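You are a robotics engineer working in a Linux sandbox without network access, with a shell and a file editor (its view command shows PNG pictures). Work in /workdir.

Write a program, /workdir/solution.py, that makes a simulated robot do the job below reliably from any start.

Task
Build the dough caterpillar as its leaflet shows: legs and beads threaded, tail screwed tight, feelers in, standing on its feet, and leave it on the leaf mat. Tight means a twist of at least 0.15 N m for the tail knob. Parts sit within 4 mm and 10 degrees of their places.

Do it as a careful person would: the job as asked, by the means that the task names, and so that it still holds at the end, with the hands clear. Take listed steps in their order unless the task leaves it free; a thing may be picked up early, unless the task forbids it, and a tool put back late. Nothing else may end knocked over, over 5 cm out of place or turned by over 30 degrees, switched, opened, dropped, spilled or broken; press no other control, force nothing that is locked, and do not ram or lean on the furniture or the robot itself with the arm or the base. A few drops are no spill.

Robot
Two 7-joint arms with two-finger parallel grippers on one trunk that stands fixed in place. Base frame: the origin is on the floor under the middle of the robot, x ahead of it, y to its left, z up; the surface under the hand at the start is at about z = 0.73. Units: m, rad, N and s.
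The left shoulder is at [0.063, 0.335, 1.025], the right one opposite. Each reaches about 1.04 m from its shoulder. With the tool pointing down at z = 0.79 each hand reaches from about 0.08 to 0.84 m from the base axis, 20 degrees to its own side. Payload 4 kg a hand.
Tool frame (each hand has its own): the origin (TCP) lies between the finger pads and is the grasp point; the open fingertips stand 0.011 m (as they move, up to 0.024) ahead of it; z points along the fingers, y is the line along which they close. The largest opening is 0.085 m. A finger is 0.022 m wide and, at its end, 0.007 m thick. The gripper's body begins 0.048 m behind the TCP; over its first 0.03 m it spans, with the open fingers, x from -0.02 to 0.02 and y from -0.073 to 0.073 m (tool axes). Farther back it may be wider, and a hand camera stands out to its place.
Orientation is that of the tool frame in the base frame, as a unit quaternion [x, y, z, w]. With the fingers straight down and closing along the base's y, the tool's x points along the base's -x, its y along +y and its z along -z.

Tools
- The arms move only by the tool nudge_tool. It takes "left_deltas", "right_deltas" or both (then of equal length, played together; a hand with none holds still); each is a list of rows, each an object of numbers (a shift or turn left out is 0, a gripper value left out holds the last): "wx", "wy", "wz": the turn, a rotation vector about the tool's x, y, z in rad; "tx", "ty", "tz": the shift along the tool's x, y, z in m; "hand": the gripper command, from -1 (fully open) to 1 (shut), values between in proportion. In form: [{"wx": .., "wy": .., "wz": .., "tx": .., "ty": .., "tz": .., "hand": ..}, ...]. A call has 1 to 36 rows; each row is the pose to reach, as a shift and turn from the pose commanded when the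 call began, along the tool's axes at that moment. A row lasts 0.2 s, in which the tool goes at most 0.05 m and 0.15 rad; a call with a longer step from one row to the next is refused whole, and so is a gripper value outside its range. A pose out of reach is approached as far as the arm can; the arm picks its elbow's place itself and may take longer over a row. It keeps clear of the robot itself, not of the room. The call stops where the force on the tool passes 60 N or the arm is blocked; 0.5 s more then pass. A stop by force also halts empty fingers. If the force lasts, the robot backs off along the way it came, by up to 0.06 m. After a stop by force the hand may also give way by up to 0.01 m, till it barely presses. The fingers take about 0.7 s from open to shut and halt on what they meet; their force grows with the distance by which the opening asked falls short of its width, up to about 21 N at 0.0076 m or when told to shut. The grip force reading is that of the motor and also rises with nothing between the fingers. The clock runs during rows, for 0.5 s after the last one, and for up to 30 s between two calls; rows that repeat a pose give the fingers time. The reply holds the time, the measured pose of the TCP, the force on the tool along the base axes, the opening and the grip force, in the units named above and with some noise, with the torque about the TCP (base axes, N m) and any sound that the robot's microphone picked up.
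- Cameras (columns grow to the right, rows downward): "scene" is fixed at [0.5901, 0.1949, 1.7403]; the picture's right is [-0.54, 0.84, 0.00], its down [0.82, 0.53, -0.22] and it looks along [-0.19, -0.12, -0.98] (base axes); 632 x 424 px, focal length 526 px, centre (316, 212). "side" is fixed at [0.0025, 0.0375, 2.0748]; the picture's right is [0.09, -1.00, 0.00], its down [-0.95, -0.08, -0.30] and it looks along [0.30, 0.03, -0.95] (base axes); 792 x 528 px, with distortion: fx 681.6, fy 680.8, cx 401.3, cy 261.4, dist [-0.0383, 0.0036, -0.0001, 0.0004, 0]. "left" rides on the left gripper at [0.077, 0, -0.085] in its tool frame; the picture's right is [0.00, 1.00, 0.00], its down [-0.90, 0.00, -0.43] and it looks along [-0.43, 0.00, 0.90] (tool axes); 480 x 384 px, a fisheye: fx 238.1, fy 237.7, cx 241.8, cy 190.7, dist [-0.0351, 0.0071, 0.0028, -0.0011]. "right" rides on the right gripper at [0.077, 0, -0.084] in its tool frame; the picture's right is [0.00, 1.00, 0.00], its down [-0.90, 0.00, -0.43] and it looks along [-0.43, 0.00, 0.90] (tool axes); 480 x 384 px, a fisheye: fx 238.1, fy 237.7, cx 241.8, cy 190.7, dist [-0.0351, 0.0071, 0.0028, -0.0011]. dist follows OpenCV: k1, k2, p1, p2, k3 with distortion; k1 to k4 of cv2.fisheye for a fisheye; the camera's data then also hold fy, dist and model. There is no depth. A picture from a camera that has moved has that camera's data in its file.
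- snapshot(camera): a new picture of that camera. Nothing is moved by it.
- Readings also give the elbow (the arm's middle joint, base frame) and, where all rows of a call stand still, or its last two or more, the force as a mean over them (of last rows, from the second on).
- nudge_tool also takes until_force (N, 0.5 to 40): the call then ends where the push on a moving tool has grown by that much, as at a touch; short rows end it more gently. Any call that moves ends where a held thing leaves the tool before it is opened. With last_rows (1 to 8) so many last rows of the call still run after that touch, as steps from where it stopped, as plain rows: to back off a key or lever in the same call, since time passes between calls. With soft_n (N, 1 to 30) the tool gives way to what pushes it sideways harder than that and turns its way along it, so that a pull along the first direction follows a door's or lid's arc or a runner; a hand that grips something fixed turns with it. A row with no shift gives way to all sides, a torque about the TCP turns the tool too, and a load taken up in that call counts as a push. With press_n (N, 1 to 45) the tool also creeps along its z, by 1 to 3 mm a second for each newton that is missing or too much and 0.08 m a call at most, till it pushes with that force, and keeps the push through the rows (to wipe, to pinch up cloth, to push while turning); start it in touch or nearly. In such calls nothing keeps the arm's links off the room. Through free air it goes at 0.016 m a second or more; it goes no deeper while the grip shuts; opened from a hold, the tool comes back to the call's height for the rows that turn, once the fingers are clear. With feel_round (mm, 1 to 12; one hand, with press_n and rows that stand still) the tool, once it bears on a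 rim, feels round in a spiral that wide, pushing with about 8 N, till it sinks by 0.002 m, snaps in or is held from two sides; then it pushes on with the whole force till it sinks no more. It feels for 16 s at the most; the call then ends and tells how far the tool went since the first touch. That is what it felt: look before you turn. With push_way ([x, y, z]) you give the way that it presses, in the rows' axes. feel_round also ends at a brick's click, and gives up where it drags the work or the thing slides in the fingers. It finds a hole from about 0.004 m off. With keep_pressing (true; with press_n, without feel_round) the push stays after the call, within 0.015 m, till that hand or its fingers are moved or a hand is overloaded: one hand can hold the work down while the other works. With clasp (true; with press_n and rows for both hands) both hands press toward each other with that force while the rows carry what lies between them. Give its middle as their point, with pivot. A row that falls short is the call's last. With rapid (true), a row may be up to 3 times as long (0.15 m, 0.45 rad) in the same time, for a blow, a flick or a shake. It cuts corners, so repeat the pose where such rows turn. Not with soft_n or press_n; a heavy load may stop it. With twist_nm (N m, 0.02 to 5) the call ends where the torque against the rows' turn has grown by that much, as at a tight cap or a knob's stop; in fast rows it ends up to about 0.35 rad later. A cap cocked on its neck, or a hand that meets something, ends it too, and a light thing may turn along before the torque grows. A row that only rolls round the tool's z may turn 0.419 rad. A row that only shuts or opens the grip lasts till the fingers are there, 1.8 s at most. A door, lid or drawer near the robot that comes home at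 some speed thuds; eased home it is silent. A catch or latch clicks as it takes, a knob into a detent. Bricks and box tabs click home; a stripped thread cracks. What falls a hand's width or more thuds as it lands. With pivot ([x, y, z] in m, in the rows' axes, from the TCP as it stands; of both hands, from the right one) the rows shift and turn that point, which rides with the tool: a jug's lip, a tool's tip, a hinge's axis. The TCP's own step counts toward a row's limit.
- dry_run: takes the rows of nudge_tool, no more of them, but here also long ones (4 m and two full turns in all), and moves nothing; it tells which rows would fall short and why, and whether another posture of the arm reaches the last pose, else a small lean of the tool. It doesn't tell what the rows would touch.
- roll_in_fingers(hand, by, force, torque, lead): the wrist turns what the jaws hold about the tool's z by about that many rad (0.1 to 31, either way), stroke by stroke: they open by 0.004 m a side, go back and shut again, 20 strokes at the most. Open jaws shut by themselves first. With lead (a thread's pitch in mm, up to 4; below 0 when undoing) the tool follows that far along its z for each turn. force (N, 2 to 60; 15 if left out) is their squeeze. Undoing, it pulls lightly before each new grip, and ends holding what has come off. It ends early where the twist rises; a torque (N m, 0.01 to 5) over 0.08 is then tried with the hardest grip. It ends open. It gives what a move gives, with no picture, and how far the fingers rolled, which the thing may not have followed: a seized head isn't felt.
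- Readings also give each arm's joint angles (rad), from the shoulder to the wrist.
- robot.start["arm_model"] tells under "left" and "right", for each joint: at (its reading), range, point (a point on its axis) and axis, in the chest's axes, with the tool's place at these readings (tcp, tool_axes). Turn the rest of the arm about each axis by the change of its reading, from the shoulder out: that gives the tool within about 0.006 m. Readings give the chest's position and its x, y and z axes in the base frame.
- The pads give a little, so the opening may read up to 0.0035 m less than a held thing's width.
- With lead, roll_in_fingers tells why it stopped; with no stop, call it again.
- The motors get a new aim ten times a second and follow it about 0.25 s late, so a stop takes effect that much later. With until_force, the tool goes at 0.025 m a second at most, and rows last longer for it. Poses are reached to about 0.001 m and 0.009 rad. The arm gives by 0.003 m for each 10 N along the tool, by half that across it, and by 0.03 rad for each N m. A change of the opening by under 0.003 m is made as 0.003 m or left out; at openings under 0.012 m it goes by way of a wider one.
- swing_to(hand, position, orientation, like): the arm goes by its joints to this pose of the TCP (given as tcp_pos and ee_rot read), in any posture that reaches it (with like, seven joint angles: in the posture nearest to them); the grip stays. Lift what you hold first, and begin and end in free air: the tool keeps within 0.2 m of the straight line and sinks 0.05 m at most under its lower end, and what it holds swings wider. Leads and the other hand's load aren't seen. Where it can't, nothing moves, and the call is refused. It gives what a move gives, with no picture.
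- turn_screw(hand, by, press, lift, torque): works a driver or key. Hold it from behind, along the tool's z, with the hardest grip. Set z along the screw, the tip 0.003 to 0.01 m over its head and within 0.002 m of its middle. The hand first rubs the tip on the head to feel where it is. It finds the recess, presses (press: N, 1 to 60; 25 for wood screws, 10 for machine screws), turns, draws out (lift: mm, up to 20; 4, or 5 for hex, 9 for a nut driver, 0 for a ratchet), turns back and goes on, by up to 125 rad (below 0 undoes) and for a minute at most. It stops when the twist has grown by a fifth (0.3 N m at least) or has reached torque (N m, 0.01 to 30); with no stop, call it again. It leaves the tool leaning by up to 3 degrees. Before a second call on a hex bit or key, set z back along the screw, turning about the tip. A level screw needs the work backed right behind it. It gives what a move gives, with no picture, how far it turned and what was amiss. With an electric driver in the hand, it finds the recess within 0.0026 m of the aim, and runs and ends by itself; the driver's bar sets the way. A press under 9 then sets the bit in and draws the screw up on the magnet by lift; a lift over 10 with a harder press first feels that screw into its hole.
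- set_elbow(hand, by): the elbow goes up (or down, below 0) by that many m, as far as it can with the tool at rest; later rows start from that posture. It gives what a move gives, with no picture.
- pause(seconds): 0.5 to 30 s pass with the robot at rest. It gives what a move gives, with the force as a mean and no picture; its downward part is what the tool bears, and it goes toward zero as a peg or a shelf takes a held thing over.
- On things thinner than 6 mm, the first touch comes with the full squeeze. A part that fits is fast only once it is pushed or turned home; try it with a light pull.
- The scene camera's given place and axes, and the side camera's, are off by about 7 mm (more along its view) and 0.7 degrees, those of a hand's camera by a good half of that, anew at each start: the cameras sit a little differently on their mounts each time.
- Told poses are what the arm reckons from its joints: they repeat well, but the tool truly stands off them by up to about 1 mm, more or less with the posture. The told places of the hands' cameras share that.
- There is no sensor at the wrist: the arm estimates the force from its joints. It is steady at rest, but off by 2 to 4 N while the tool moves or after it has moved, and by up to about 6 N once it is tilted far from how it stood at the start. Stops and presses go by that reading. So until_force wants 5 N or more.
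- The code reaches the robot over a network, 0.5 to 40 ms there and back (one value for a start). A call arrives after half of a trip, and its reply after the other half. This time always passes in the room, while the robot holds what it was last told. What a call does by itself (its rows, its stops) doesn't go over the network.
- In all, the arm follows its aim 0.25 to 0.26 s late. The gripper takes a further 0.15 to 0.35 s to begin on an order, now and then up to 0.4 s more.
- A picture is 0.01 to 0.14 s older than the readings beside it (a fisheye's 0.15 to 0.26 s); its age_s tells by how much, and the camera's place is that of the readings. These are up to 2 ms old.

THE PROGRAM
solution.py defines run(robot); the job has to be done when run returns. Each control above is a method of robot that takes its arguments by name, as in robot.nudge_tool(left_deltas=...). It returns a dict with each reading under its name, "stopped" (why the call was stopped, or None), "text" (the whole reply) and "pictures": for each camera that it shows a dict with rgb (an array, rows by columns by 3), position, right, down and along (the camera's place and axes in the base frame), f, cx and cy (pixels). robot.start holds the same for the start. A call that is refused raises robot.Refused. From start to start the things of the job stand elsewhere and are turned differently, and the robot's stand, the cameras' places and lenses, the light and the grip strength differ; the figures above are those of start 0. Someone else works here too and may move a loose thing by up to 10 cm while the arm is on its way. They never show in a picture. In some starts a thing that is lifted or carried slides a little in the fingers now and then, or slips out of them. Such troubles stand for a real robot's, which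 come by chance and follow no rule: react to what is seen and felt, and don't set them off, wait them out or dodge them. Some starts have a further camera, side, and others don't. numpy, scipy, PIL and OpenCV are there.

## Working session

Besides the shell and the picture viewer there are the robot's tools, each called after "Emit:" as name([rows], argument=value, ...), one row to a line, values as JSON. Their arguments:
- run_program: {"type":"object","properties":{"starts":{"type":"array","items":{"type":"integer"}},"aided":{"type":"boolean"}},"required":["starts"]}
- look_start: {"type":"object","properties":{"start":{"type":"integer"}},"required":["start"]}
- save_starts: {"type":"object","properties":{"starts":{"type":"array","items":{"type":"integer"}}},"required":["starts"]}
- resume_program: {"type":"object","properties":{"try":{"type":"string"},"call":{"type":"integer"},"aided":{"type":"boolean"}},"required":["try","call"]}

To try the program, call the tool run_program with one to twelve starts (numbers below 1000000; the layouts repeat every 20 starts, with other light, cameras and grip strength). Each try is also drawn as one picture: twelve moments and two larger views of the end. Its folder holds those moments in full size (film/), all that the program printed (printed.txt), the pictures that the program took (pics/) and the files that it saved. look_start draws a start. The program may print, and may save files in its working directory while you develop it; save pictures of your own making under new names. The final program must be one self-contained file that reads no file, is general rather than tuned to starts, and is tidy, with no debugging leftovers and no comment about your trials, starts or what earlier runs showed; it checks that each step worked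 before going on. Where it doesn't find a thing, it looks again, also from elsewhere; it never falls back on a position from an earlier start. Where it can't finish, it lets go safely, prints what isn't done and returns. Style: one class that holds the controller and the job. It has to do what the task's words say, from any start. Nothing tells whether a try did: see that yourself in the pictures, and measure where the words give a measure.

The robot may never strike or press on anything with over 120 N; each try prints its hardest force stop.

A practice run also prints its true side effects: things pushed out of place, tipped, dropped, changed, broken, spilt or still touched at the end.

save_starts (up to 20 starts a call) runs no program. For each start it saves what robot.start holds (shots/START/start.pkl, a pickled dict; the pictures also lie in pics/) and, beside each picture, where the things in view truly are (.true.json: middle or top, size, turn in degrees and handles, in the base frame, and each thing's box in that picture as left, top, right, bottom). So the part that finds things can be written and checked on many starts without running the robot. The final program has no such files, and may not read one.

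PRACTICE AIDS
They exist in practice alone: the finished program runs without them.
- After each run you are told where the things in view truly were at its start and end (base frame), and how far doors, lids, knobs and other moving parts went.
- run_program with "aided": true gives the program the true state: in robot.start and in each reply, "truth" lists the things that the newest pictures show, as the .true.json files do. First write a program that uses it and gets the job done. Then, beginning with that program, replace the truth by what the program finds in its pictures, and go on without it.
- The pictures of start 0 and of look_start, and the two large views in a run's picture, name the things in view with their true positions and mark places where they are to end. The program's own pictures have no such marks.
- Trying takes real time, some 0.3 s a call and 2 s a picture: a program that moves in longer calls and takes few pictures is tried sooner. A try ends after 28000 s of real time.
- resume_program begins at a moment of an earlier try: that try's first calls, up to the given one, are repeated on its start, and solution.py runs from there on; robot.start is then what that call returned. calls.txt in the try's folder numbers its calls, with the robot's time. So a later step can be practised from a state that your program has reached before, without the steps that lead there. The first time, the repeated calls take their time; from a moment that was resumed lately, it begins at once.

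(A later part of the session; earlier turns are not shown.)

Emit:
resume_program(try="015_start0", call=529, aided=true)

```text
start 0: the program ran to its end; ended at 677 s after 25 calls; force stops 0; side effects: grub tail is still touched; picture: runs/017_start0/film.png
truly, at the start (base frame, m): leaf mat top [0.535, 0.04, 0.732], turned -90.0 degrees; caterpillar head middle [0.524, -0.005, 0.864], turned -6.0 degrees; leg piece middle [0.357, 0.102, 0.735], turned -11.0 degrees; dough bead middle [0.356, -0.029, 0.748], turned 95.0 degrees; dough bead middle [0.44, 0.284, 0.748], turned 97.0 degrees; leg piece middle [0.337, -0.226, 0.735], turned -5.0 degrees; dough bead middle [0.379, -0.119, 0.748], turned 86.0 degrees; dough bead middle [0.315, 0.179, 0.748], turned 64.0 degrees; leg piece middle [0.366, 0.314, 0.735], turned -172.0 degrees; dough bead middle [0.504, -0.218, 0.748], turned 91.0 degrees; feeler middle [0.559, 0.361, 0.765], turned 104.0 degrees; feeler middle [0.571, 0.314, 0.765], turned 104.0 degrees; tail knob middle [0.619, -0.203, 0.747], turned -69.0 degrees; feeler block middle [0.565, 0.338, 0.741], turned -76.0 degrees; door lever middle [0.088, 0.522, 1.021], turned to -0.0 degrees (shut 0.0, open 40.0); dough caterpillar leaflet middle [0.756, 0.077, 0.863], turned -89.0 degrees
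truly, at the end (base frame, m): leaf mat top [0.535, 0.04, 0.732], turned -90.0 degrees; caterpillar head middle [0.477, 0.024, 0.766], turned -5.0 degrees; leg piece middle [0.474, 0.11, 0.756], turned -119.0 degrees; dough bead middle [0.475, 0.087, 0.764], turned 2.0 degrees; dough bead middle [0.479, -0.041, 0.764], turned 2.0 degrees; leg piece middle [0.475, 0.064, 0.756], turned -62.0 degrees; dough bead middle [0.476, 0.041, 0.764], turned 2.0 degrees; dough bead middle [0.478, 0.005, 0.764], turned 2.0 degrees; leg piece middle [0.478, -0.018, 0.756], turned -89.0 degrees; dough bead middle [0.48, -0.077, 0.764], turned 2.0 degrees; feeler middle [0.559, 0.361, 0.765], turned 104.0 degrees; feeler middle [0.571, 0.314, 0.765], turned 104.0 degrees; tail knob middle [0.481, -0.111, 0.766], turned 2.0 degrees; feeler block middle [0.565, 0.338, 0.741], turned -76.0 degrees; heart middle [0.467, -0.383, 0.739], turned -80.0 degrees; dough caterpillar leaflet middle [0.756, 0.077, 0.863], turned -89.0 degrees
truly, parts that move: door lever turns from 0 (shut) to 40 (open) degrees: -0 at the start, -0 to -0 on the way, -0 at the end
05] 4.0 1 head [0.477, 0.101, 0.87] -90.0 1 [0.737, 1.003]
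right to [0.48   0.0032 1.0023] err [-1.3  0.5  0.7] [ 0.19 -0.12 -0.27] strain [0.0, 0.0, 0.0, 0.0, 0.0, 0.0] dq [ 0.   -0.02  0.02  0.01 -0.02 -0.02  0.01] F [2.8, -0.2, -2.1] []
tilt 20 664.2 [0.4787, 0.0037, 1.003] F [2.8, -0.2, -2.1] T [-0.05, 0.25, 0.01] L [0.8, -1.9, 1.0] [0.23, 0.02, 0.06] 0.032 J7 0.55 []
      knob [0.479, 0.01, 0.99] 4.0 20 head [0.476, 0.056, 0.863] -90.0 20 [0.729, 0.997]
right to [ 0.48   -0.1015  0.9432] err [ 0.9 -0.6 -0.3] [-0.21  0.29 -0.06] strain [0.0, 0.0, 0.0, 0.0, 0.0, 0.0] dq [ 0.    0.   -0.   -0.    0.01  0.01 -0.01] F [3.5, -1.1, -1.7] []
tilt 45 666.9 [0.4809, -0.1021, 0.9429] F [3.5, -1.1, -1.7] T [0.06, 0.42, 0.38] L [1.1, -1.9, 0.0] [0.25, 0.14, 0.15] 0.032 J7 0.897 []
      knob [0.482, -0.091, 0.934] 4.0 45 head [0.477, 0.005, 0.839] -90.0 45 [0.726, 0.952]
right to [ 0.48   -0.1459  0.8928] err [0.5 0.6 0.7] [ 0.15 -0.22 -0.09] strain [0.0, 0.0, 0.0, 0.0, 0.0, 0.0] dq [-0.   -0.    0.    0.   -0.   -0.01  0.  ] F [2.4, -3.8, 0.2] []
tilt 60 668.7 [0.4805, -0.1453, 0.8935] F [2.4, -3.8, 0.2] T [0.11, 0.22, 0.18] L [1.3, -2.1, 0.3] [0.21, 0.17, 0.13] 0.032 J7 0.991 []
      knob [0.481, -0.136, 0.883] 5.0 60 head [0.477, -0.018, 0.816] -85.0 60 [0.726, 0.906]
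right to [ 0.48   -0.176   0.8344] err [-0.6 -0.7 -0.9] [-0.1   0.36  0.41] strain [0.0, 0.0, 0.0, 0.0, 0.0, 0.0] dq [ 0.   -0.    0.   -0.   -0.01  0.01  0.01] F [2.0, -4.0, 0.3] []
tilt 75 670.5 [0.4794, -0.1767, 0.8335] F [2.0, -4.0, 0.3] T [0.24, 0.25, 0.25] L [1.4, -2.0, 0.4] [0.18, 0.18, 0.13] 0.0317 J7 1.079 []
      knob [0.48, -0.168, 0.822] 4.0 76 head [0.475, -0.036, 0.789] -72.0 76 [0.728, 0.849]
right to [ 0.48   -0.1901  0.778 ] err [0.7 0.6 0.5] [-0.21 -0.31 -0.3 ] strain [0.0, 0.0, 0.0, 0.0, 0.0, 0.0] dq [ 0.   -0.01  0.01  0.01 -0.   -0.02 -0.  ] F [3.0, -3.5, 1.4] []
tilt 90 672.3 [0.4807, -0.1895, 0.7785] F [3.0, -3.5, 1.4] T [0.18, 0.45, 0.15] L [1.4, -1.8, 0.3] [0.2, 0.05, 0.1] 0.0317 J7 1.127 []
      knob [0.482, -0.181, 0.766] 2.0 90 head [0.477, -0.046, 0.765] -1.0 90 [0.738, 0.793]
right to [ 0.4807 -0.1195  0.7785] err [-0.5  0.   0.1] [-0.15 -0.06  0.15] strain [0.0] dq [-0.    0.01 -0.02  0.    0.04  0.01 -0.03] F [1.5, -4.4, -0.7] []
      knob [0.481, -0.111, 0.766] 2.0 90 head [0.477, 0.025, 0.765] -1.0 90 [0.738, 0.793]
left to [0.48 0.14 0.88] err [ 0.7  0.5 -0.4] [0.11 0.34 0.34] strain [0.0] dq [ 0.02  0.    0.04 -0.   -0.02  0.01  0.02] F [-0.2, 0.6, 0.5] []
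```

```bash
cd /workdir; cut -c1-300 runs/017_start0/printed.txt | head -40; tail -5 runs/017_start0/calls.txt
```

```text
left to [0.36 0.3  1.  ] err [ 0.1 -0.5 -0.3] [ 0.11  0.11 -0.34] strain [0.0, 0.0, 0.0, 0.0] dq [-0.02  0.   -0.03 -0.    0.    0.    0.  ] F [1.3, -2.3, 0.9] []
      knob [0.5, 0.006, 1.0] 94.0 2 head [0.501, 0.003, 0.865] 0.0 2 [0.732, 0.998]
right to [0.5013 0.0064 1.0185] err [ 0.  -0.2 -3.9] [-0.    0.11 -0.  ] strain [0.0] dq [-0.    0.    0.    0.01 -0.   -0.01 -0.  ] F [0.5, 0.9, -5.6] []
lifted 657.5 [0.5012, 0.0063, 1.0152] F [0.6, 1.0, -5.6] T [-0.13, 0.17, -0.14] L [1.1, -2.4, 0.7] [0.29, 0.19, 0.06] 0.032 J7 1.965 []
      knob [0.5, 0.006, 1.001] 94.0 2 head [0.501, 0.003, 0.866] 0.0 2 [0.732, 0.999]
right to [0.48   0.1    1.0175] err [ 0.2 -0.8  1.6] [0.08 0.08 0.08] strain [0.0] dq [-0.    0.   -0.01 -0.    0.01  0.01  0.  ] F [-0.3, -1.1, -4.9] []
      knob [0.481, 0.1, 1.005] 4.0 1 head [0.477, 0.101, 0.87] -90.0 1 [0.737, 1.003]
right to [0.48   0.0032 1.0023] err [-1.3  0.5  0.7] [ 0.19 -0.12 -0.27] strain [0.0, 0.0, 0.0, 0.0, 0.0, 0.0] dq [ 0.   -0.02  0.02  0.01 -0.02 -0.02  0.01] F [2.8, -0.2, -2.1] []
tilt 20 664.2 [0.4787, 0.0037, 1.003] F [2.8, -0.2, -2.1] T [-0.05, 0.25, 0.01] L [0.8, -1.9, 1.0] [0.23, 0.02, 0.06] 0.032 J7 0.55 []
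      knob [0.479, 0.01, 0.99] 4.0 20 head [0.476, 0.056, 0.863] -90.0 20 [0.729, 0.997]
right to [ 0.48   -0.1015  0.9432] err [ 0.9 -0.6 -0.3] [-0.21  0.29 -0.06] strain [0.0, 0.0, 0.0, 0.0, 0.0, 0.0] dq [ 0.    0.   -0.   -0.    0.01  0.01 -0.01] F [3.5, -1.1, -1.7] []
tilt 45 666.9 [0.4809, -0.1021, 0.9429] F [3.5, -1.1, -1.7] T [0.06, 0.42, 0.38] L [1.1, -1.9, 0.0] [0.25, 0.14, 0.15] 0.032 J7 0.897 []
      knob [0.482, -0.091, 0.934] 4.0 45 head [0.477, 0.005, 0.839] -90.0 45 [0.726, 0.952]
right to [ 0.48   -0.1459  0.8928] err [0.5 0.6 0.7] [ 0.15 -0.22 -0.09] strain [0.0, 0.0, 0.0, 0.0, 0.0, 0.0] dq [-0.   -0.    0.    0.   -0.   -0.01  0.  ] F [2.4, -3.8, 0.2] []
tilt 60 668.7 [0.4805, -0.1453, 0.8935] F [2.4, -3.8, 0.2] T [0.11, 0.22, 0.18] L [1.3, -2.1, 0.3] [0.21, 0.17, 0.13] 0.032 J7 0.991 []
      knob [0.481, -0.136, 0.883] 5.0 60 head [0.477, -0.018, 0.816] -85.0 60 [0.726, 0.906]
right to [ 0.48   -0.176   0.8344] err [-0.6 -0.7 -0.9] [-0.1   0.36  0.41] strain [0.0, 0.0, 0.0, 0.0, 0.0, 0.0] dq [ 0.   -0.    0.   -0.   -0.01  0.01  0.01] F [2.0, -4.0, 0.3] []
tilt 75 670.5 [0.4794, -0.1767, 0.8335] F [2.0, -4.0, 0.3] T [0.24, 0.25, 0.25] L [1.4, -2.0, 0.4] [0.18, 0.18, 0.13] 0.0317 J7 1.079 []
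      knob [0.48, -0.168, 0.822] 4.0 76 head [0.475, -0.036, 0.789] -72.0 76 [0.728, 0.849]
right to [ 0.48   -0.1901  0.778 ] err [0.7 0.6 0.5] [-0.21 -0.31 -0.3 ] strain [0.0, 0.0, 0.0, 0.0, 0.0, 0.0] dq [ 0.   -0.01  0.01  0.01 -0.   -0.02 -0.  ] F [3.0, -3.5, 1.4] []
tilt 90 672.3 [0.4807, -0.1895, 0.7785] F [3.0, -3.5, 1.4] T [0.18, 0.45, 0.15] L [1.4, -1.8, 0.3] [0.2, 0.05, 0.1] 0.0317 J7 1.127 []
      knob [0.482, -0.181, 0.766] 2.0 90 head [0.477, -0.046, 0.765] -1.0 90 [0.738, 0.793]
right to [ 0.4807 -0.1195  0.7785] err [-0.5  0.   0.1] [-0.15 -0.06  0.15] strain [0.0] dq [-0.    0.01 -0.02  0.    0.04  0.01 -0.03] F [1.5, -4.4, -0.7] []
      knob [0.481, -0.111, 0.766] 2.0 90 head [0.477, 0.025, 0.765] -1.0 90 [0.738, 0.793]
left to [0.48 0.14 0.88] err [ 0.7  0.5 -0.4] [0.11 0.34 0.34] strain [0.0] dq [ 0.02  0.    0.04 -0.   -0.02  0.01  0.02] F [-0.2, 0.6, 0.5] []
550 674.6 s snapshot
551 676.4 s nudge_tool
552 677.4 s pause
553 677.4 s snapshot
554 677.4 s snapshot
```

View /workdir/runs/017_start0/film.png

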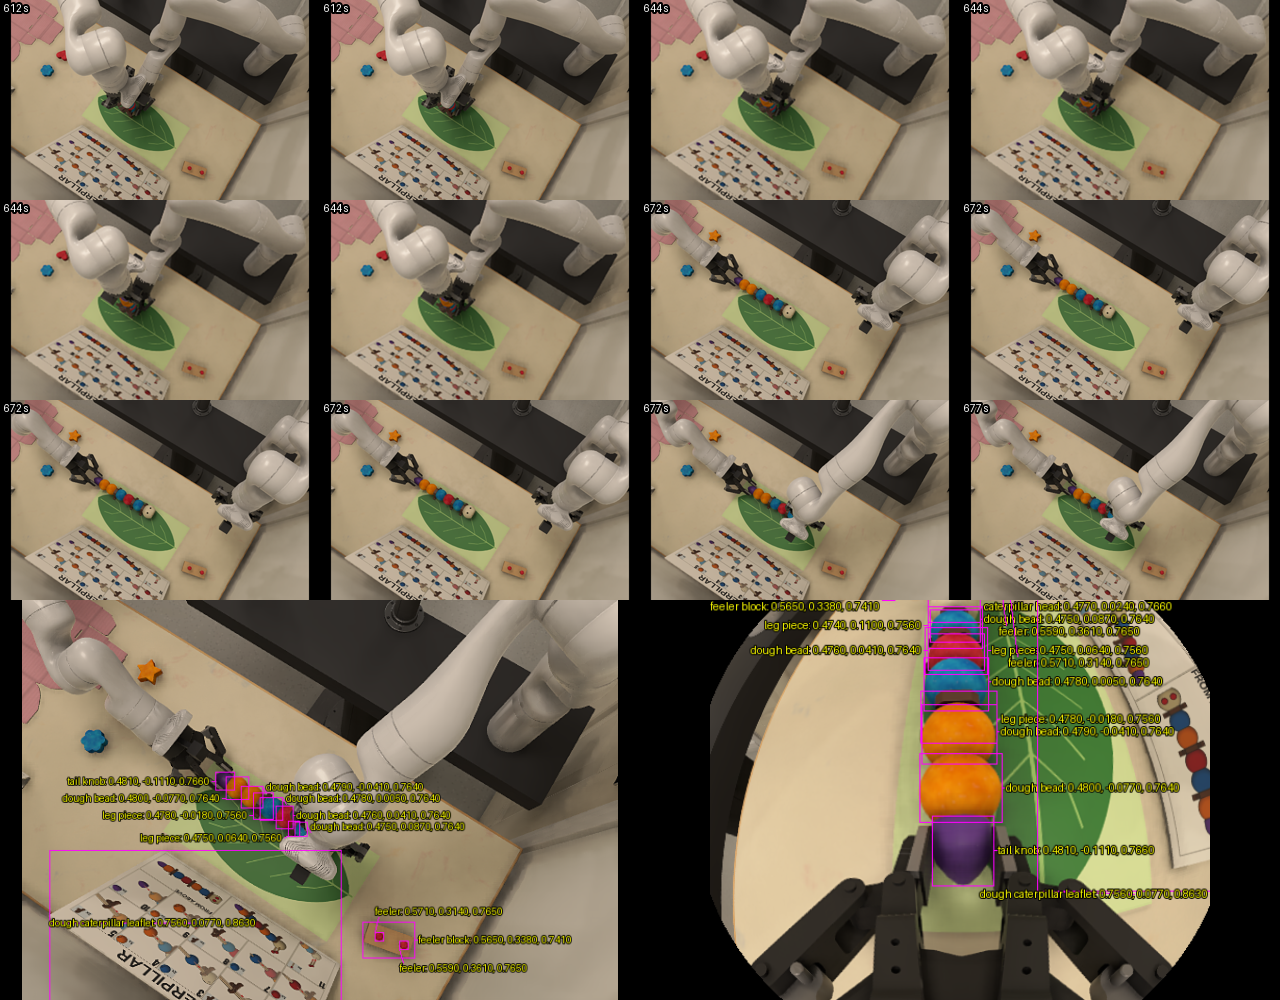

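```bash
cd /workdir && ls && ls dev runs && ls runs/017_start0 runs/017_start0/pics && cat runs/017_start0/printed.txt | tail -40
```

```text
dev
pics
runs
shots
solution.py
start0
tab.py
v
dev:
ba.py
base.py
base2.py
base3.py
cam.py
ex1.py
ex10.py
ex11.py
ex12.py
ex13.py
ex14.py
ex2.py
ex3.py
ex4.py
ex5.py
ex6.py
ex7.py
ex8.py
ex9.py
k2.py
kin.py
mont.py
ortho.py
st0.py
t_k2.py

runs:
002_start0
003_start0
004_start0
005_start0
006_start0
007_start0
008_start0
009_start0
010_start0
011_start0
012_start0
013_start0
014_start0
015_start0
016_start0
017_start0
runs/017_start0:
calls.txt
film
film.png
pics
printed.txt
snap_000_right_k.pkl
snap_001_right_k.pkl
snap_002_right_k.pkl
snap_003_right_k.pkl
snap_004_right_k.pkl
snap_005_right_k.pkl
snap_006_right_k.pkl
snap_007_right_k.pkl
snap_008_scene_.pkl
snap_009_right_k.pkl
snap_010_left_top.pkl
snap_011_side_.pkl
solution.py

runs/017_start0/pics:
591_right.json
591_right.png
594_right.json
594_right.png
596_right.json
596_right.png
598_right.json
598_right.png
600_right.json
600_right.png
602_right.json
602_right.png
604_right.json
604_right.png
606_right.json
606_right.png
607_scene.json
607_scene.png
609_right.json
609_right.png
612_left.json
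612_left.png
613_side.json
613_side.png
left to [0.36 0.3  1.  ] err [ 0.1 -0.5 -0.3] [ 0.11  0.11 -0.34] strain [0.0, 0.0, 0.0, 0.0] dq [-0.02  0.   -0.03 -0.    0.    0.    0.  ] F [1.3, -2.3, 0.9] []
      knob [0.5, 0.006, 1.0] 94.0 2 head [0.501, 0.003, 0.865] 0.0 2 [0.732, 0.998]
right to [0.5013 0.0064 1.0185] err [ 0.  -0.2 -3.9] [-0.    0.11 -0.  ] strain [0.0] dq [-0.    0.    0.    0.01 -0.   -0.01 -0.  ] F [0.5, 0.9, -5.6] []
lifted 657.5 [0.5012, 0.0063, 1.0152] F [0.6, 1.0, -5.6] T [-0.13, 0.17, -0.14] L [1.1, -2.4, 0.7] [0.29, 0.19, 0.06] 0.032 J7 1.965 []
      knob [0.5, 0.006, 1.001] 94.0 2 head [0.501, 0.003, 0.866] 0.0 2 [0.732, 0.999]
right to [0.48   0.1    1.0175] err [ 0.2 -0.8  1.6] [0.08 0.08 0.08] strain [0.0] dq [-0.    0.   -0.01 -0.    0.01  0.01  0.  ] F [-0.3, -1.1, -4.9] []
      knob [0.481, 0.1, 1.005] 4.0 1 head [0.477, 0.101, 0.87] -90.0 1 [0.737, 1.003]
right to [0.48   0.0032 1.0023] err [-1.3  0.5  0.7] [ 0.19 -0.12 -0.27] strain [0.0, 0.0, 0.0, 0.0, 0.0, 0.0] dq [ 0.   -0.02  0.02  0.01 -0.02 -0.02  0.01] F [2.8, -0.2, -2.1] []
tilt 20 664.2 [0.4787, 0.0037, 1.003] F [2.8, -0.2, -2.1] T [-0.05, 0.25, 0.01] L [0.8, -1.9, 1.0] [0.23, 0.02, 0.06] 0.032 J7 0.55 []
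      knob [0.479, 0.01, 0.99] 4.0 20 head [0.476, 0.056, 0.863] -90.0 20 [0.729, 0.997]
right to [ 0.48   -0.1015  0.9432] err [ 0.9 -0.6 -0.3] [-0.21  0.29 -0.06] strain [0.0, 0.0, 0.0, 0.0, 0.0, 0.0] dq [ 0.    0.   -0.   -0.    0.01  0.01 -0.01] F [3.5, -1.1, -1.7] []
tilt 45 666.9 [0.4809, -0.1021, 0.9429] F [3.5, -1.1, -1.7] T [0.06, 0.42, 0.38] L [1.1, -1.9, 0.0] [0.25, 0.14, 0.15] 0.032 J7 0.897 []
      knob [0.482, -0.091, 0.934] 4.0 45 head [0.477, 0.005, 0.839] -90.0 45 [0.726, 0.952]
right to [ 0.48   -0.1459  0.8928] err [0.5 0.6 0.7] [ 0.15 -0.22 -0.09] strain [0.0, 0.0, 0.0, 0.0, 0.0, 0.0] dq [-0.   -0.    0.    0.   -0.   -0.01  0.  ] F [2.4, -3.8, 0.2] []
tilt 60 668.7 [0.4805, -0.1453, 0.8935] F [2.4, -3.8, 0.2] T [0.11, 0.22, 0.18] L [1.3, -2.1, 0.3] [0.21, 0.17, 0.13] 0.032 J7 0.991 []
      knob [0.481, -0.136, 0.883] 5.0 60 head [0.477, -0.018, 0.816] -85.0 60 [0.726, 0.906]
right to [ 0.48   -0.176   0.8344] err [-0.6 -0.7 -0.9] [-0.1   0.36  0.41] strain [0.0, 0.0, 0.0, 0.0, 0.0, 0.0] dq [ 0.   -0.    0.   -0.   -0.01  0.01  0.01] F [2.0, -4.0, 0.3] []
tilt 75 670.5 [0.4794, -0.1767, 0.8335] F [2.0, -4.0, 0.3] T [0.24, 0.25, 0.25] L [1.4, -2.0, 0.4] [0.18, 0.18, 0.13] 0.0317 J7 1.079 []
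      knob [0.48, -0.168, 0.822] 4.0 76 head [0.475, -0.036, 0.789] -72.0 76 [0.728, 0.849]
right to [ 0.48   -0.1901  0.778 ] err [0.7 0.6 0.5] [-0.21 -0.31 -0.3 ] strain [0.0, 0.0, 0.0, 0.0, 0.0, 0.0] dq [ 0.   -0.01  0.01  0.01 -0.   -0.02 -0.  ] F [3.0, -3.5, 1.4] []
tilt 90 672.3 [0.4807, -0.1895, 0.7785] F [3.0, -3.5, 1.4] T [0.18, 0.45, 0.15] L [1.4, -1.8, 0.3] [0.2, 0.05, 0.1] 0.0317 J7 1.127 []
      knob [0.482, -0.181, 0.766] 2.0 90 head [0.477, -0.046, 0.765] -1.0 90 [0.738, 0.793]
right to [ 0.4807 -0.1195  0.7785] err [-0.5  0.   0.1] [-0.15 -0.06  0.15] strain [0.0] dq [-0.    0.01 -0.02  0.    0.04  0.01 -0.03] F [1.5, -4.4, -0.7] []
      knob [0.481, -0.111, 0.766] 2.0 90 head [0.477, 0.025, 0.765] -1.0 90 [0.738, 0.793]
left to [0.48 0.14 0.88] err [ 0.7  0.5 -0.4] [0.11 0.34 0.34] strain [0.0] dq [ 0.02  0.    0.04 -0.   -0.02  0.01  0.02] F [-0.2, 0.6, 0.5] []
```

```bash
cd /workdir && cat dev/k2.py dev/base3.py dev/ex13.py
```

```text
import numpy as np, cv2, time, pickle
from types import SimpleNamespace as Record
from scipy.spatial.transform import Rotation
DEG=np.pi/180
UP=np.array([0,0,1.]); DOWN=np.diag([-1.,1,-1])
def rot(v):
    v=np.asarray(v,float)
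    return Rotation.from_rotvec(v.reshape(-1,3)).as_matrix().reshape(v.shape[:-1]+(3,3))
def rotvec(R):
    return Rotation.from_matrix(R.reshape(-1,3,3)).as_rotvec().reshape(R.shape[:-2]+(3,))
def yawed(a): return rot(np.asarray(a)[...,None]*UP)
def wrap(a): return (a+np.pi)%(2*np.pi)-np.pi
def along(a): return np.array([np.cos(a),np.sin(a),0.])
def aim(heading,lean=0.): return yawed(heading)@rot([0,-lean,0])@DOWN
def heading_of(R): return np.arctan2(-R[...,0,1],R[...,1,1])
def T(R): return np.swapaxes(R,-1,-2)
def between(p0,R0,p1,R1,turn,s):
    """pose at share s"""
    rest=rotvec(T(R0)@yawed(-turn)@R1)
    return p0+(p1-p0)*s, yawed(turn*s)@R0@rot(rest*s)
def arm_model(start,h):
    m=start['arm_model'][h]; o=np.array(start['chest position']); ax=np.array(m['axis'])
    return Record(at=np.array(m['at']),limits=np.array(m['range']),points=np.array(m['point'])+o,axes=ax/np.linalg.norm(ax,axis=1)[:,None],tcp=np.array(m['tcp'])+o,R=Rotation.from_matrix(np.array(m['tool_axes']).T).as_matrix())
def forward(arm,q):
    turns=rot((q-arm.at)[...,None]*arm.axes)
    R=np.broadcast_to(np.eye(3),q.shape[:-1]+(3,3)); t=np.zeros(q.shape[:-1]+(3,)); P=[];A=[]
    for i in range(7):
        p=R@arm.points[i]+t; P.append(p); A.append(R@arm.axes[i])
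        R=R@turns[...,i,:,:]; t=p-R@arm.points[i]
    return R@arm.tcp+t,R@arm.R,np.stack(P,-2),np.stack(A,-2)
def follow(arm,q,p1,R1,turn,steps=24):
    p0,R0,_,_=forward(arm,q); strain=np.zeros(len(q))
    for k in list(range(1,steps+1))+[steps]:
        p,R=between(p0,R0,p1,R1,turn,k/steps)
        x,Q,P,A=forward(arm,q)
        e=np.concatenate([p-x,rotvec(R@T(Q))],-1)
        J=np.concatenate([np.cross(A,x[:,None]-P),A],-1)
        q=q+(J@np.linalg.solve(T(J)@J+1e-4*np.eye(6),e[...,None]))[...,0]
        room=np.minimum(q-arm.limits[:,0],arm.limits[:,1]-q)
        s=np.maximum(0,1-room/np.array([.4,.3,.4,.25,.4,.25,.45])).max(1)
        s=np.maximum(s,(0.6-q[:,3])/0.4); s=np.maximum(s,0.6*(1-abs(q[:,5])/0.35))
        s=np.maximum(s,(P[:,3:,1].max(1)-0.41)/0.04)
        strain=np.maximum(strain,s)
    miss=np.linalg.norm(forward(arm,q)[0]-p1,axis=-1)
    return q,strain+miss/0.01
def best_turn(arm,q,p1,R1):
    n=len(q); short=wrap(heading_of(R1)-heading_of(forward(arm,q)[1]))
    turn=np.r_[short,short-np.where(short>0,2,-2)*np.pi]
    two=lambda a:np.concatenate([a,a])
    q2,s=follow(arm,two(q),two(p1),two(R1),turn)
    k=np.arange(n)+n*(s[n:]+0.05*abs(turn[n:])+0.2<s[:n]+0.05*abs(turn[:n]))
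    return turn[k],q2[k],s[k]
HANDS=('left','right')
def extra(r): return [l for l in r['text'].split('\n') if not l.startswith(('left_','right_','chest','t:')) and 'joints allow' not in l]
np.set_printoptions(precision=4,suppress=True,linewidth=200)
class Ctl:
    def __init__(s, robot):
        s.r=robot; s.last=robot.start; s.n=0
        if 'left_tcp_pos' not in s.last: s.last=robot.pause(seconds=0.5)
        s.arms={h:arm_model(robot.start if 'arm_model' in robot.start else ST,h) for h in HANDS}
    def pose(s,h): return np.array(s.last[h+'_tcp_pos']), Rotation.from_quat(s.last[h+'_ee_rot']).as_matrix()
    def q(s,h): return np.array([s.last[h+'_joint angles']])
    def call(s,name,**k):
        r=getattr(s.r,name)(**k)
        if 'left_tcp_pos' in r: s.last=r
        return r
    def rows(s,h,poses):
        p0,R0=s.pose(h)
        return [dict(zip(('tx','ty','tz','wx','wy','wz'),map(float,np.r_[R0.T@(p-p0),rotvec(R0.T@R)]))) for p,R in poses]
    def move(s,h,*poses,speed=0.2,spin=0.6,quiet=False,**k):
        p,R=s.pose(h); q=s.q(h); ps=[]; st=[]
        for p1,R1 in poses:
            p1=np.array(p1,float); R1=R if R1 is None else R1
            turn,q,strain=best_turn(s.arms[h],q,p1[None],R1[None]); turn=turn[0]; st.append(round(float(strain[0]),2))
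            ang=abs(turn)+np.linalg.norm(rotvec(R.T@yawed(-turn)@R1))
            n=max(1,int(np.ceil(max(np.linalg.norm(p1-p)/speed,ang/spin)/0.2)))
            ps+=[between(p,R,p1,R1,turn,i/n) for i in range(1,n+1)]
            p,R=p1,R1
        while ps:
            R0=s.pose(h)[1]; m=1
            while m<min(36,len(ps)) and np.linalg.norm(rotvec(R0.T@ps[m][1]))<2.6: m+=1
            c,ps=ps[:m],ps[m:]
            r=s.call('nudge_tool',**{h+'_deltas':s.rows(h,c)},**k)
            if r['stopped']: print('STOP',s.pose(h)[0],r[h+'_contact_force'],extra(r)); return r['stopped']
            if 'press_n' not in k and 'soft_n' not in k and np.linalg.norm(s.pose(h)[0]-c[-1][0])>0.008: print('SHORT',extra(r),r[h+'_joint angles']); raise RuntimeError('short')
        x,Q=s.pose(h)
        if not quiet: print(h,'to',p,'err',np.round((x-p)*1000,1),np.round(rotvec(Q@R.T)/DEG,2),'strain',st,'dq',np.round(s.q(h)[0]-q[0],2),'F',r[h+'_contact_force'],extra(r))
    def exact(s,h,p,R,**k):
        st=s.move(h,(p,R),**k)
        if not st and np.linalg.norm(s.pose(h)[0]-p)>0.0004: s.move(h,(p,R),**k)
        return st
    def hand(s,h,w):
        r=s.call('nudge_tool',**{h+'_deltas':[{'hand':float(np.clip(1-2*w/0.085,-1,1))}]})
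        print(h,'grip',w,'->',r[h+'_gripper_width'],r[h+'_finger_force'],extra(r)); return r
    def snap(s,cam,tag=''):
        r=s.call('snapshot',camera=cam); p=r['pictures'][cam]
        pickle.dump((p,{k:v for k,v in s.last.items() if k!='pictures'},r.get('truth')),open(f'snap_{s.n:03d}_{cam}_{tag}.pkl','wb')); s.n+=1
        s.truth=r.get('truth'); return p
    def still(s,h,tag=''):
        s.call('pause',seconds=0.5); return s.snap(h,tag)
    def near(s,xy,r=0.08):
        return [(t['name'][:6],t['centre'],t['yaw'],t['tilt']) for t in s.truth if 'tilt' in t and np.hypot(*(np.array(t['centre'][:2])-xy[:2]))<r]
    def thing(s,name,xy):
        return min([t for t in s.truth if t['name']==name],key=lambda t:np.hypot(*(np.array(t['centre'][:2])-xy[:2])))
    def up(s,h):
        r=s.call('set_elbow',hand=h,by=0.3); print(h,'elbow',r[h+'_elbow'],r[h+'_joint angles'],extra(r))
PARK={'left':np.array([0.40,0.30,1.05]),'right':np.array([0.40,-0.28,1.05])}
def run(robot):
    c=Ctl(robot); A=lambda h,l=0:aim(h*DEG,l*DEG); u=lambda a:along(a*DEG)
    h='right'; hd=np.array([0.501,0,0])
    def rep(r,tag): print(tag,r['t'],r['right_tcp_pos'],'F',r['right_contact_force'],'T',r['right_wrist_torque'],'L',r['left_contact_force'],r['left_wrist_torque'],r['right_gripper_width'],'J7',r['right_joint angles'][6],extra(r))
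    def look(cam=h): c.snap(cam,'k'); k=c.thing('tail knob',hd); t=c.thing('caterpillar head',hd); print('      knob',k['centre'],k['yaw'],k['tilt'],'head',t['centre'],t['yaw'],t['tilt'],t['foot_top_z']); return k['yaw']
    p=c.pose(h)[0]; L=c.pose('left'); c.move('left',(L[0]+[-0.07,0,0.02],None),(L[0]+[-0.1,0,0.15],None),([0.34,0.15,0.98],A(30)),([0.36,0.3,1.0],A(-180)),speed=0.15,spin=0.7); look()
    S=np.array([0.48,0.10,1.0135])
    c.move(h,(p+0.004*UP,None),speed=0.02); rep(c.call('pause',seconds=0.5),'lifted'); look()
    c.move(h,(S+0.004*UP,A(-90)),speed=0.04,spin=0.5); look()
    def pose(th):
        hh=0.021*np.cos(th)+0.017*np.sin(th) if th<39*DEG else max(0.027,0.034*np.sin(th)-0.021*np.cos(th))
        P=np.array([S[0],S[1]-0.022*th-0.2435*np.sin(th),0.732+hh+0.2435*np.cos(th)])
        R=A(-90,-min(th/DEG,45)); return P-0.017*R[:,2],R
    for a,b in((0,20),(20,45),(45,60),(60,75),(75,90)):
        st=c.move(h,*[pose(t*DEG) for t in np.linspace(a,b,6)],speed=0.08,spin=0.3); rep(c.last,f'tilt {b}'); look()
        if st: return
    c.snap('scene')
    p=c.pose(h)[0]; c.move(h,(p+[0.0,0.07,0],None),speed=0.04); look()
    c.move('left',([0.48,0.14,0.88],A(-180))); c.still('left','top'); c.snap('side')
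```

```bash
cd /workdir && cat dev/ex14.py; cat dev/cam.py dev/mont.py; tail -8 runs/017_start0/calls.txt; python3 dev/mont.py v/a.png 2 2 runs/017_start0/pics/612_left.png runs/017_start0/pics/609_right.png
```

```text
def run(robot):
    c=Ctl(robot); A=lambda h,l=0:aim(h*DEG,l*DEG); u=lambda a:along(a*DEG)
    h='right'; hd=np.array([0.501,0,0])
    def rep(r,tag):
        c.snap(h,'k'); k=c.thing('tail knob',hd); t=c.thing('caterpillar head',hd); b=max([x for x in c.truth if x['name']=='dough bead'],key=lambda x:x['centre'][2])
        k2=[x['yaw'] for x in r.get('truth',[]) if x['name']=='tail knob']
        print(tag,'knob',k['yaw'],k2,k['centre'],'bead',b['yaw'],'head',t['yaw'],'| Tz',r['right_wrist_torque'][2],r['left_wrist_torque'][2],'F',r['right_contact_force'],r['left_contact_force'],r['right_gripper_width'],r['right_finger_force'],extra(r))
    def roll(a,step=0.4,tz=0,**k):
        n=int(np.ceil(abs(a)/step)); r=c.call('nudge_tool',right_deltas=[dict(wz=a*i/n,tz=tz*i/n) for i in range(1,n+1)],**k); rep(r,f'roll {a:.2f}'); return r
    roll(-2.1); c.hand(h,0)
    for i in range(24): roll(0.22)
    for i in range(20): roll(-0.22)
    for tq in (0.15,0.2,0.25):
        rep(c.call('roll_in_fingers',hand=h,by=6.0 if tq<0.16 else 1.5,force=30,torque=tq,lead=1.25),f'rif {tq}')
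import numpy as np, cv2, json, glob, pickle
from scipy.spatial.transform import Rotation as Rot
from scipy.optimize import least_squares
class Cam:
    def __init__(s,p,corr=np.zeros(6)):
        s.p=p; s.rgb=p.get('rgb')
        R=np.stack([p['right'],p['down'],p['along']],1).astype(float)
        u,_,vt=np.linalg.svd(R); s.R0=u@vt; s.t0=np.array(p['position'],float)
        s.f=np.array([p['f'],p.get('fy',p['f'])]); s.c=np.array([p['cx'],p['cy']]); s.k=np.array(p['dist'])
        s.set(corr)
    def set(s,corr):
        s.R=s.R0@Rot.from_rotvec(corr[3:]).as_matrix(); s.t=s.t0+s.R0@corr[:3]; return s
    def projc(s,q):
        r=np.hypot(q[...,0],q[...,1]); th=np.arctan2(r,q[...,2]); t2=th*th; k=s.k
        d=th*(1+t2*(k[0]+t2*(k[1]+t2*(k[2]+t2*k[3]))))
        return q[...,:2]*(d/np.maximum(r,1e-12))[...,None]*s.f+s.c
    def proj(s,P): return s.projc((np.asarray(P,float)-s.t)@s.R)
    def rayc(s,px):
        m=(np.asarray(px,float)-s.c)/s.f; d=np.linalg.norm(m,axis=-1); th=d.copy(); k=s.k
        for _ in range(8):
            t2=th*th; th=d/(1+t2*(k[0]+t2*(k[1]+t2*(k[2]+t2*k[3]))))
        return np.concatenate([m*(np.sin(th)/np.maximum(d,1e-12))[...,None],np.cos(th)[...,None]],-1)
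    def ray(s,px): return s.rayc(px)@s.R.T
    def onz(s,px,z):
        d=s.ray(px); return s.t+d*((z-s.t[2])/d[...,2])[...,None]
def load(f):
    p=json.load(open(f.replace('.png','.json'))); p['rgb']=cv2.imread(f)[...,::-1].copy(); return p
import sys
from PIL import Image, ImageDraw
def mont(files,out,cols=2,scale=1.0,crop=None):
    ims=[Image.open(f).convert('RGB') for f in files]
    if crop: ims=[i.crop(crop) for i in ims]
    ims=[i.resize((int(i.width*scale),int(i.height*scale)),Image.LANCZOS) for i in ims]
    W=max(i.width for i in ims);H=max(i.height for i in ims)
    rows=(len(ims)+cols-1)//cols
    m=Image.new('RGB',(W*cols,H*rows))
    for k,i in enumerate(ims):
        ImageDraw.Draw(i).text((3,3),files[k].split('/')[-1],fill=(255,255,0))
        m.paste(i,((k%cols)*W,(k//cols)*H))
    m.save(out)
if __name__=='__main__':
    out,cols,scale=sys.argv[1],int(sys.argv[2]),float(sys.argv[3])
    fs=sys.argv[4:]; crop=None
    if ',' in fs[0]: crop=tuple(map(int,fs[0].split(','))); fs=fs[1:]
    mont(fs,out,cols,scale,crop)
547 672.3 s snapshot
548 672.3 s snapshot
549 674.6 s nudge_tool
550 674.6 s snapshot
551 676.4 s nudge_tool
552 677.4 s pause
553 677.4 s snapshot
554 677.4 s snapshot
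```

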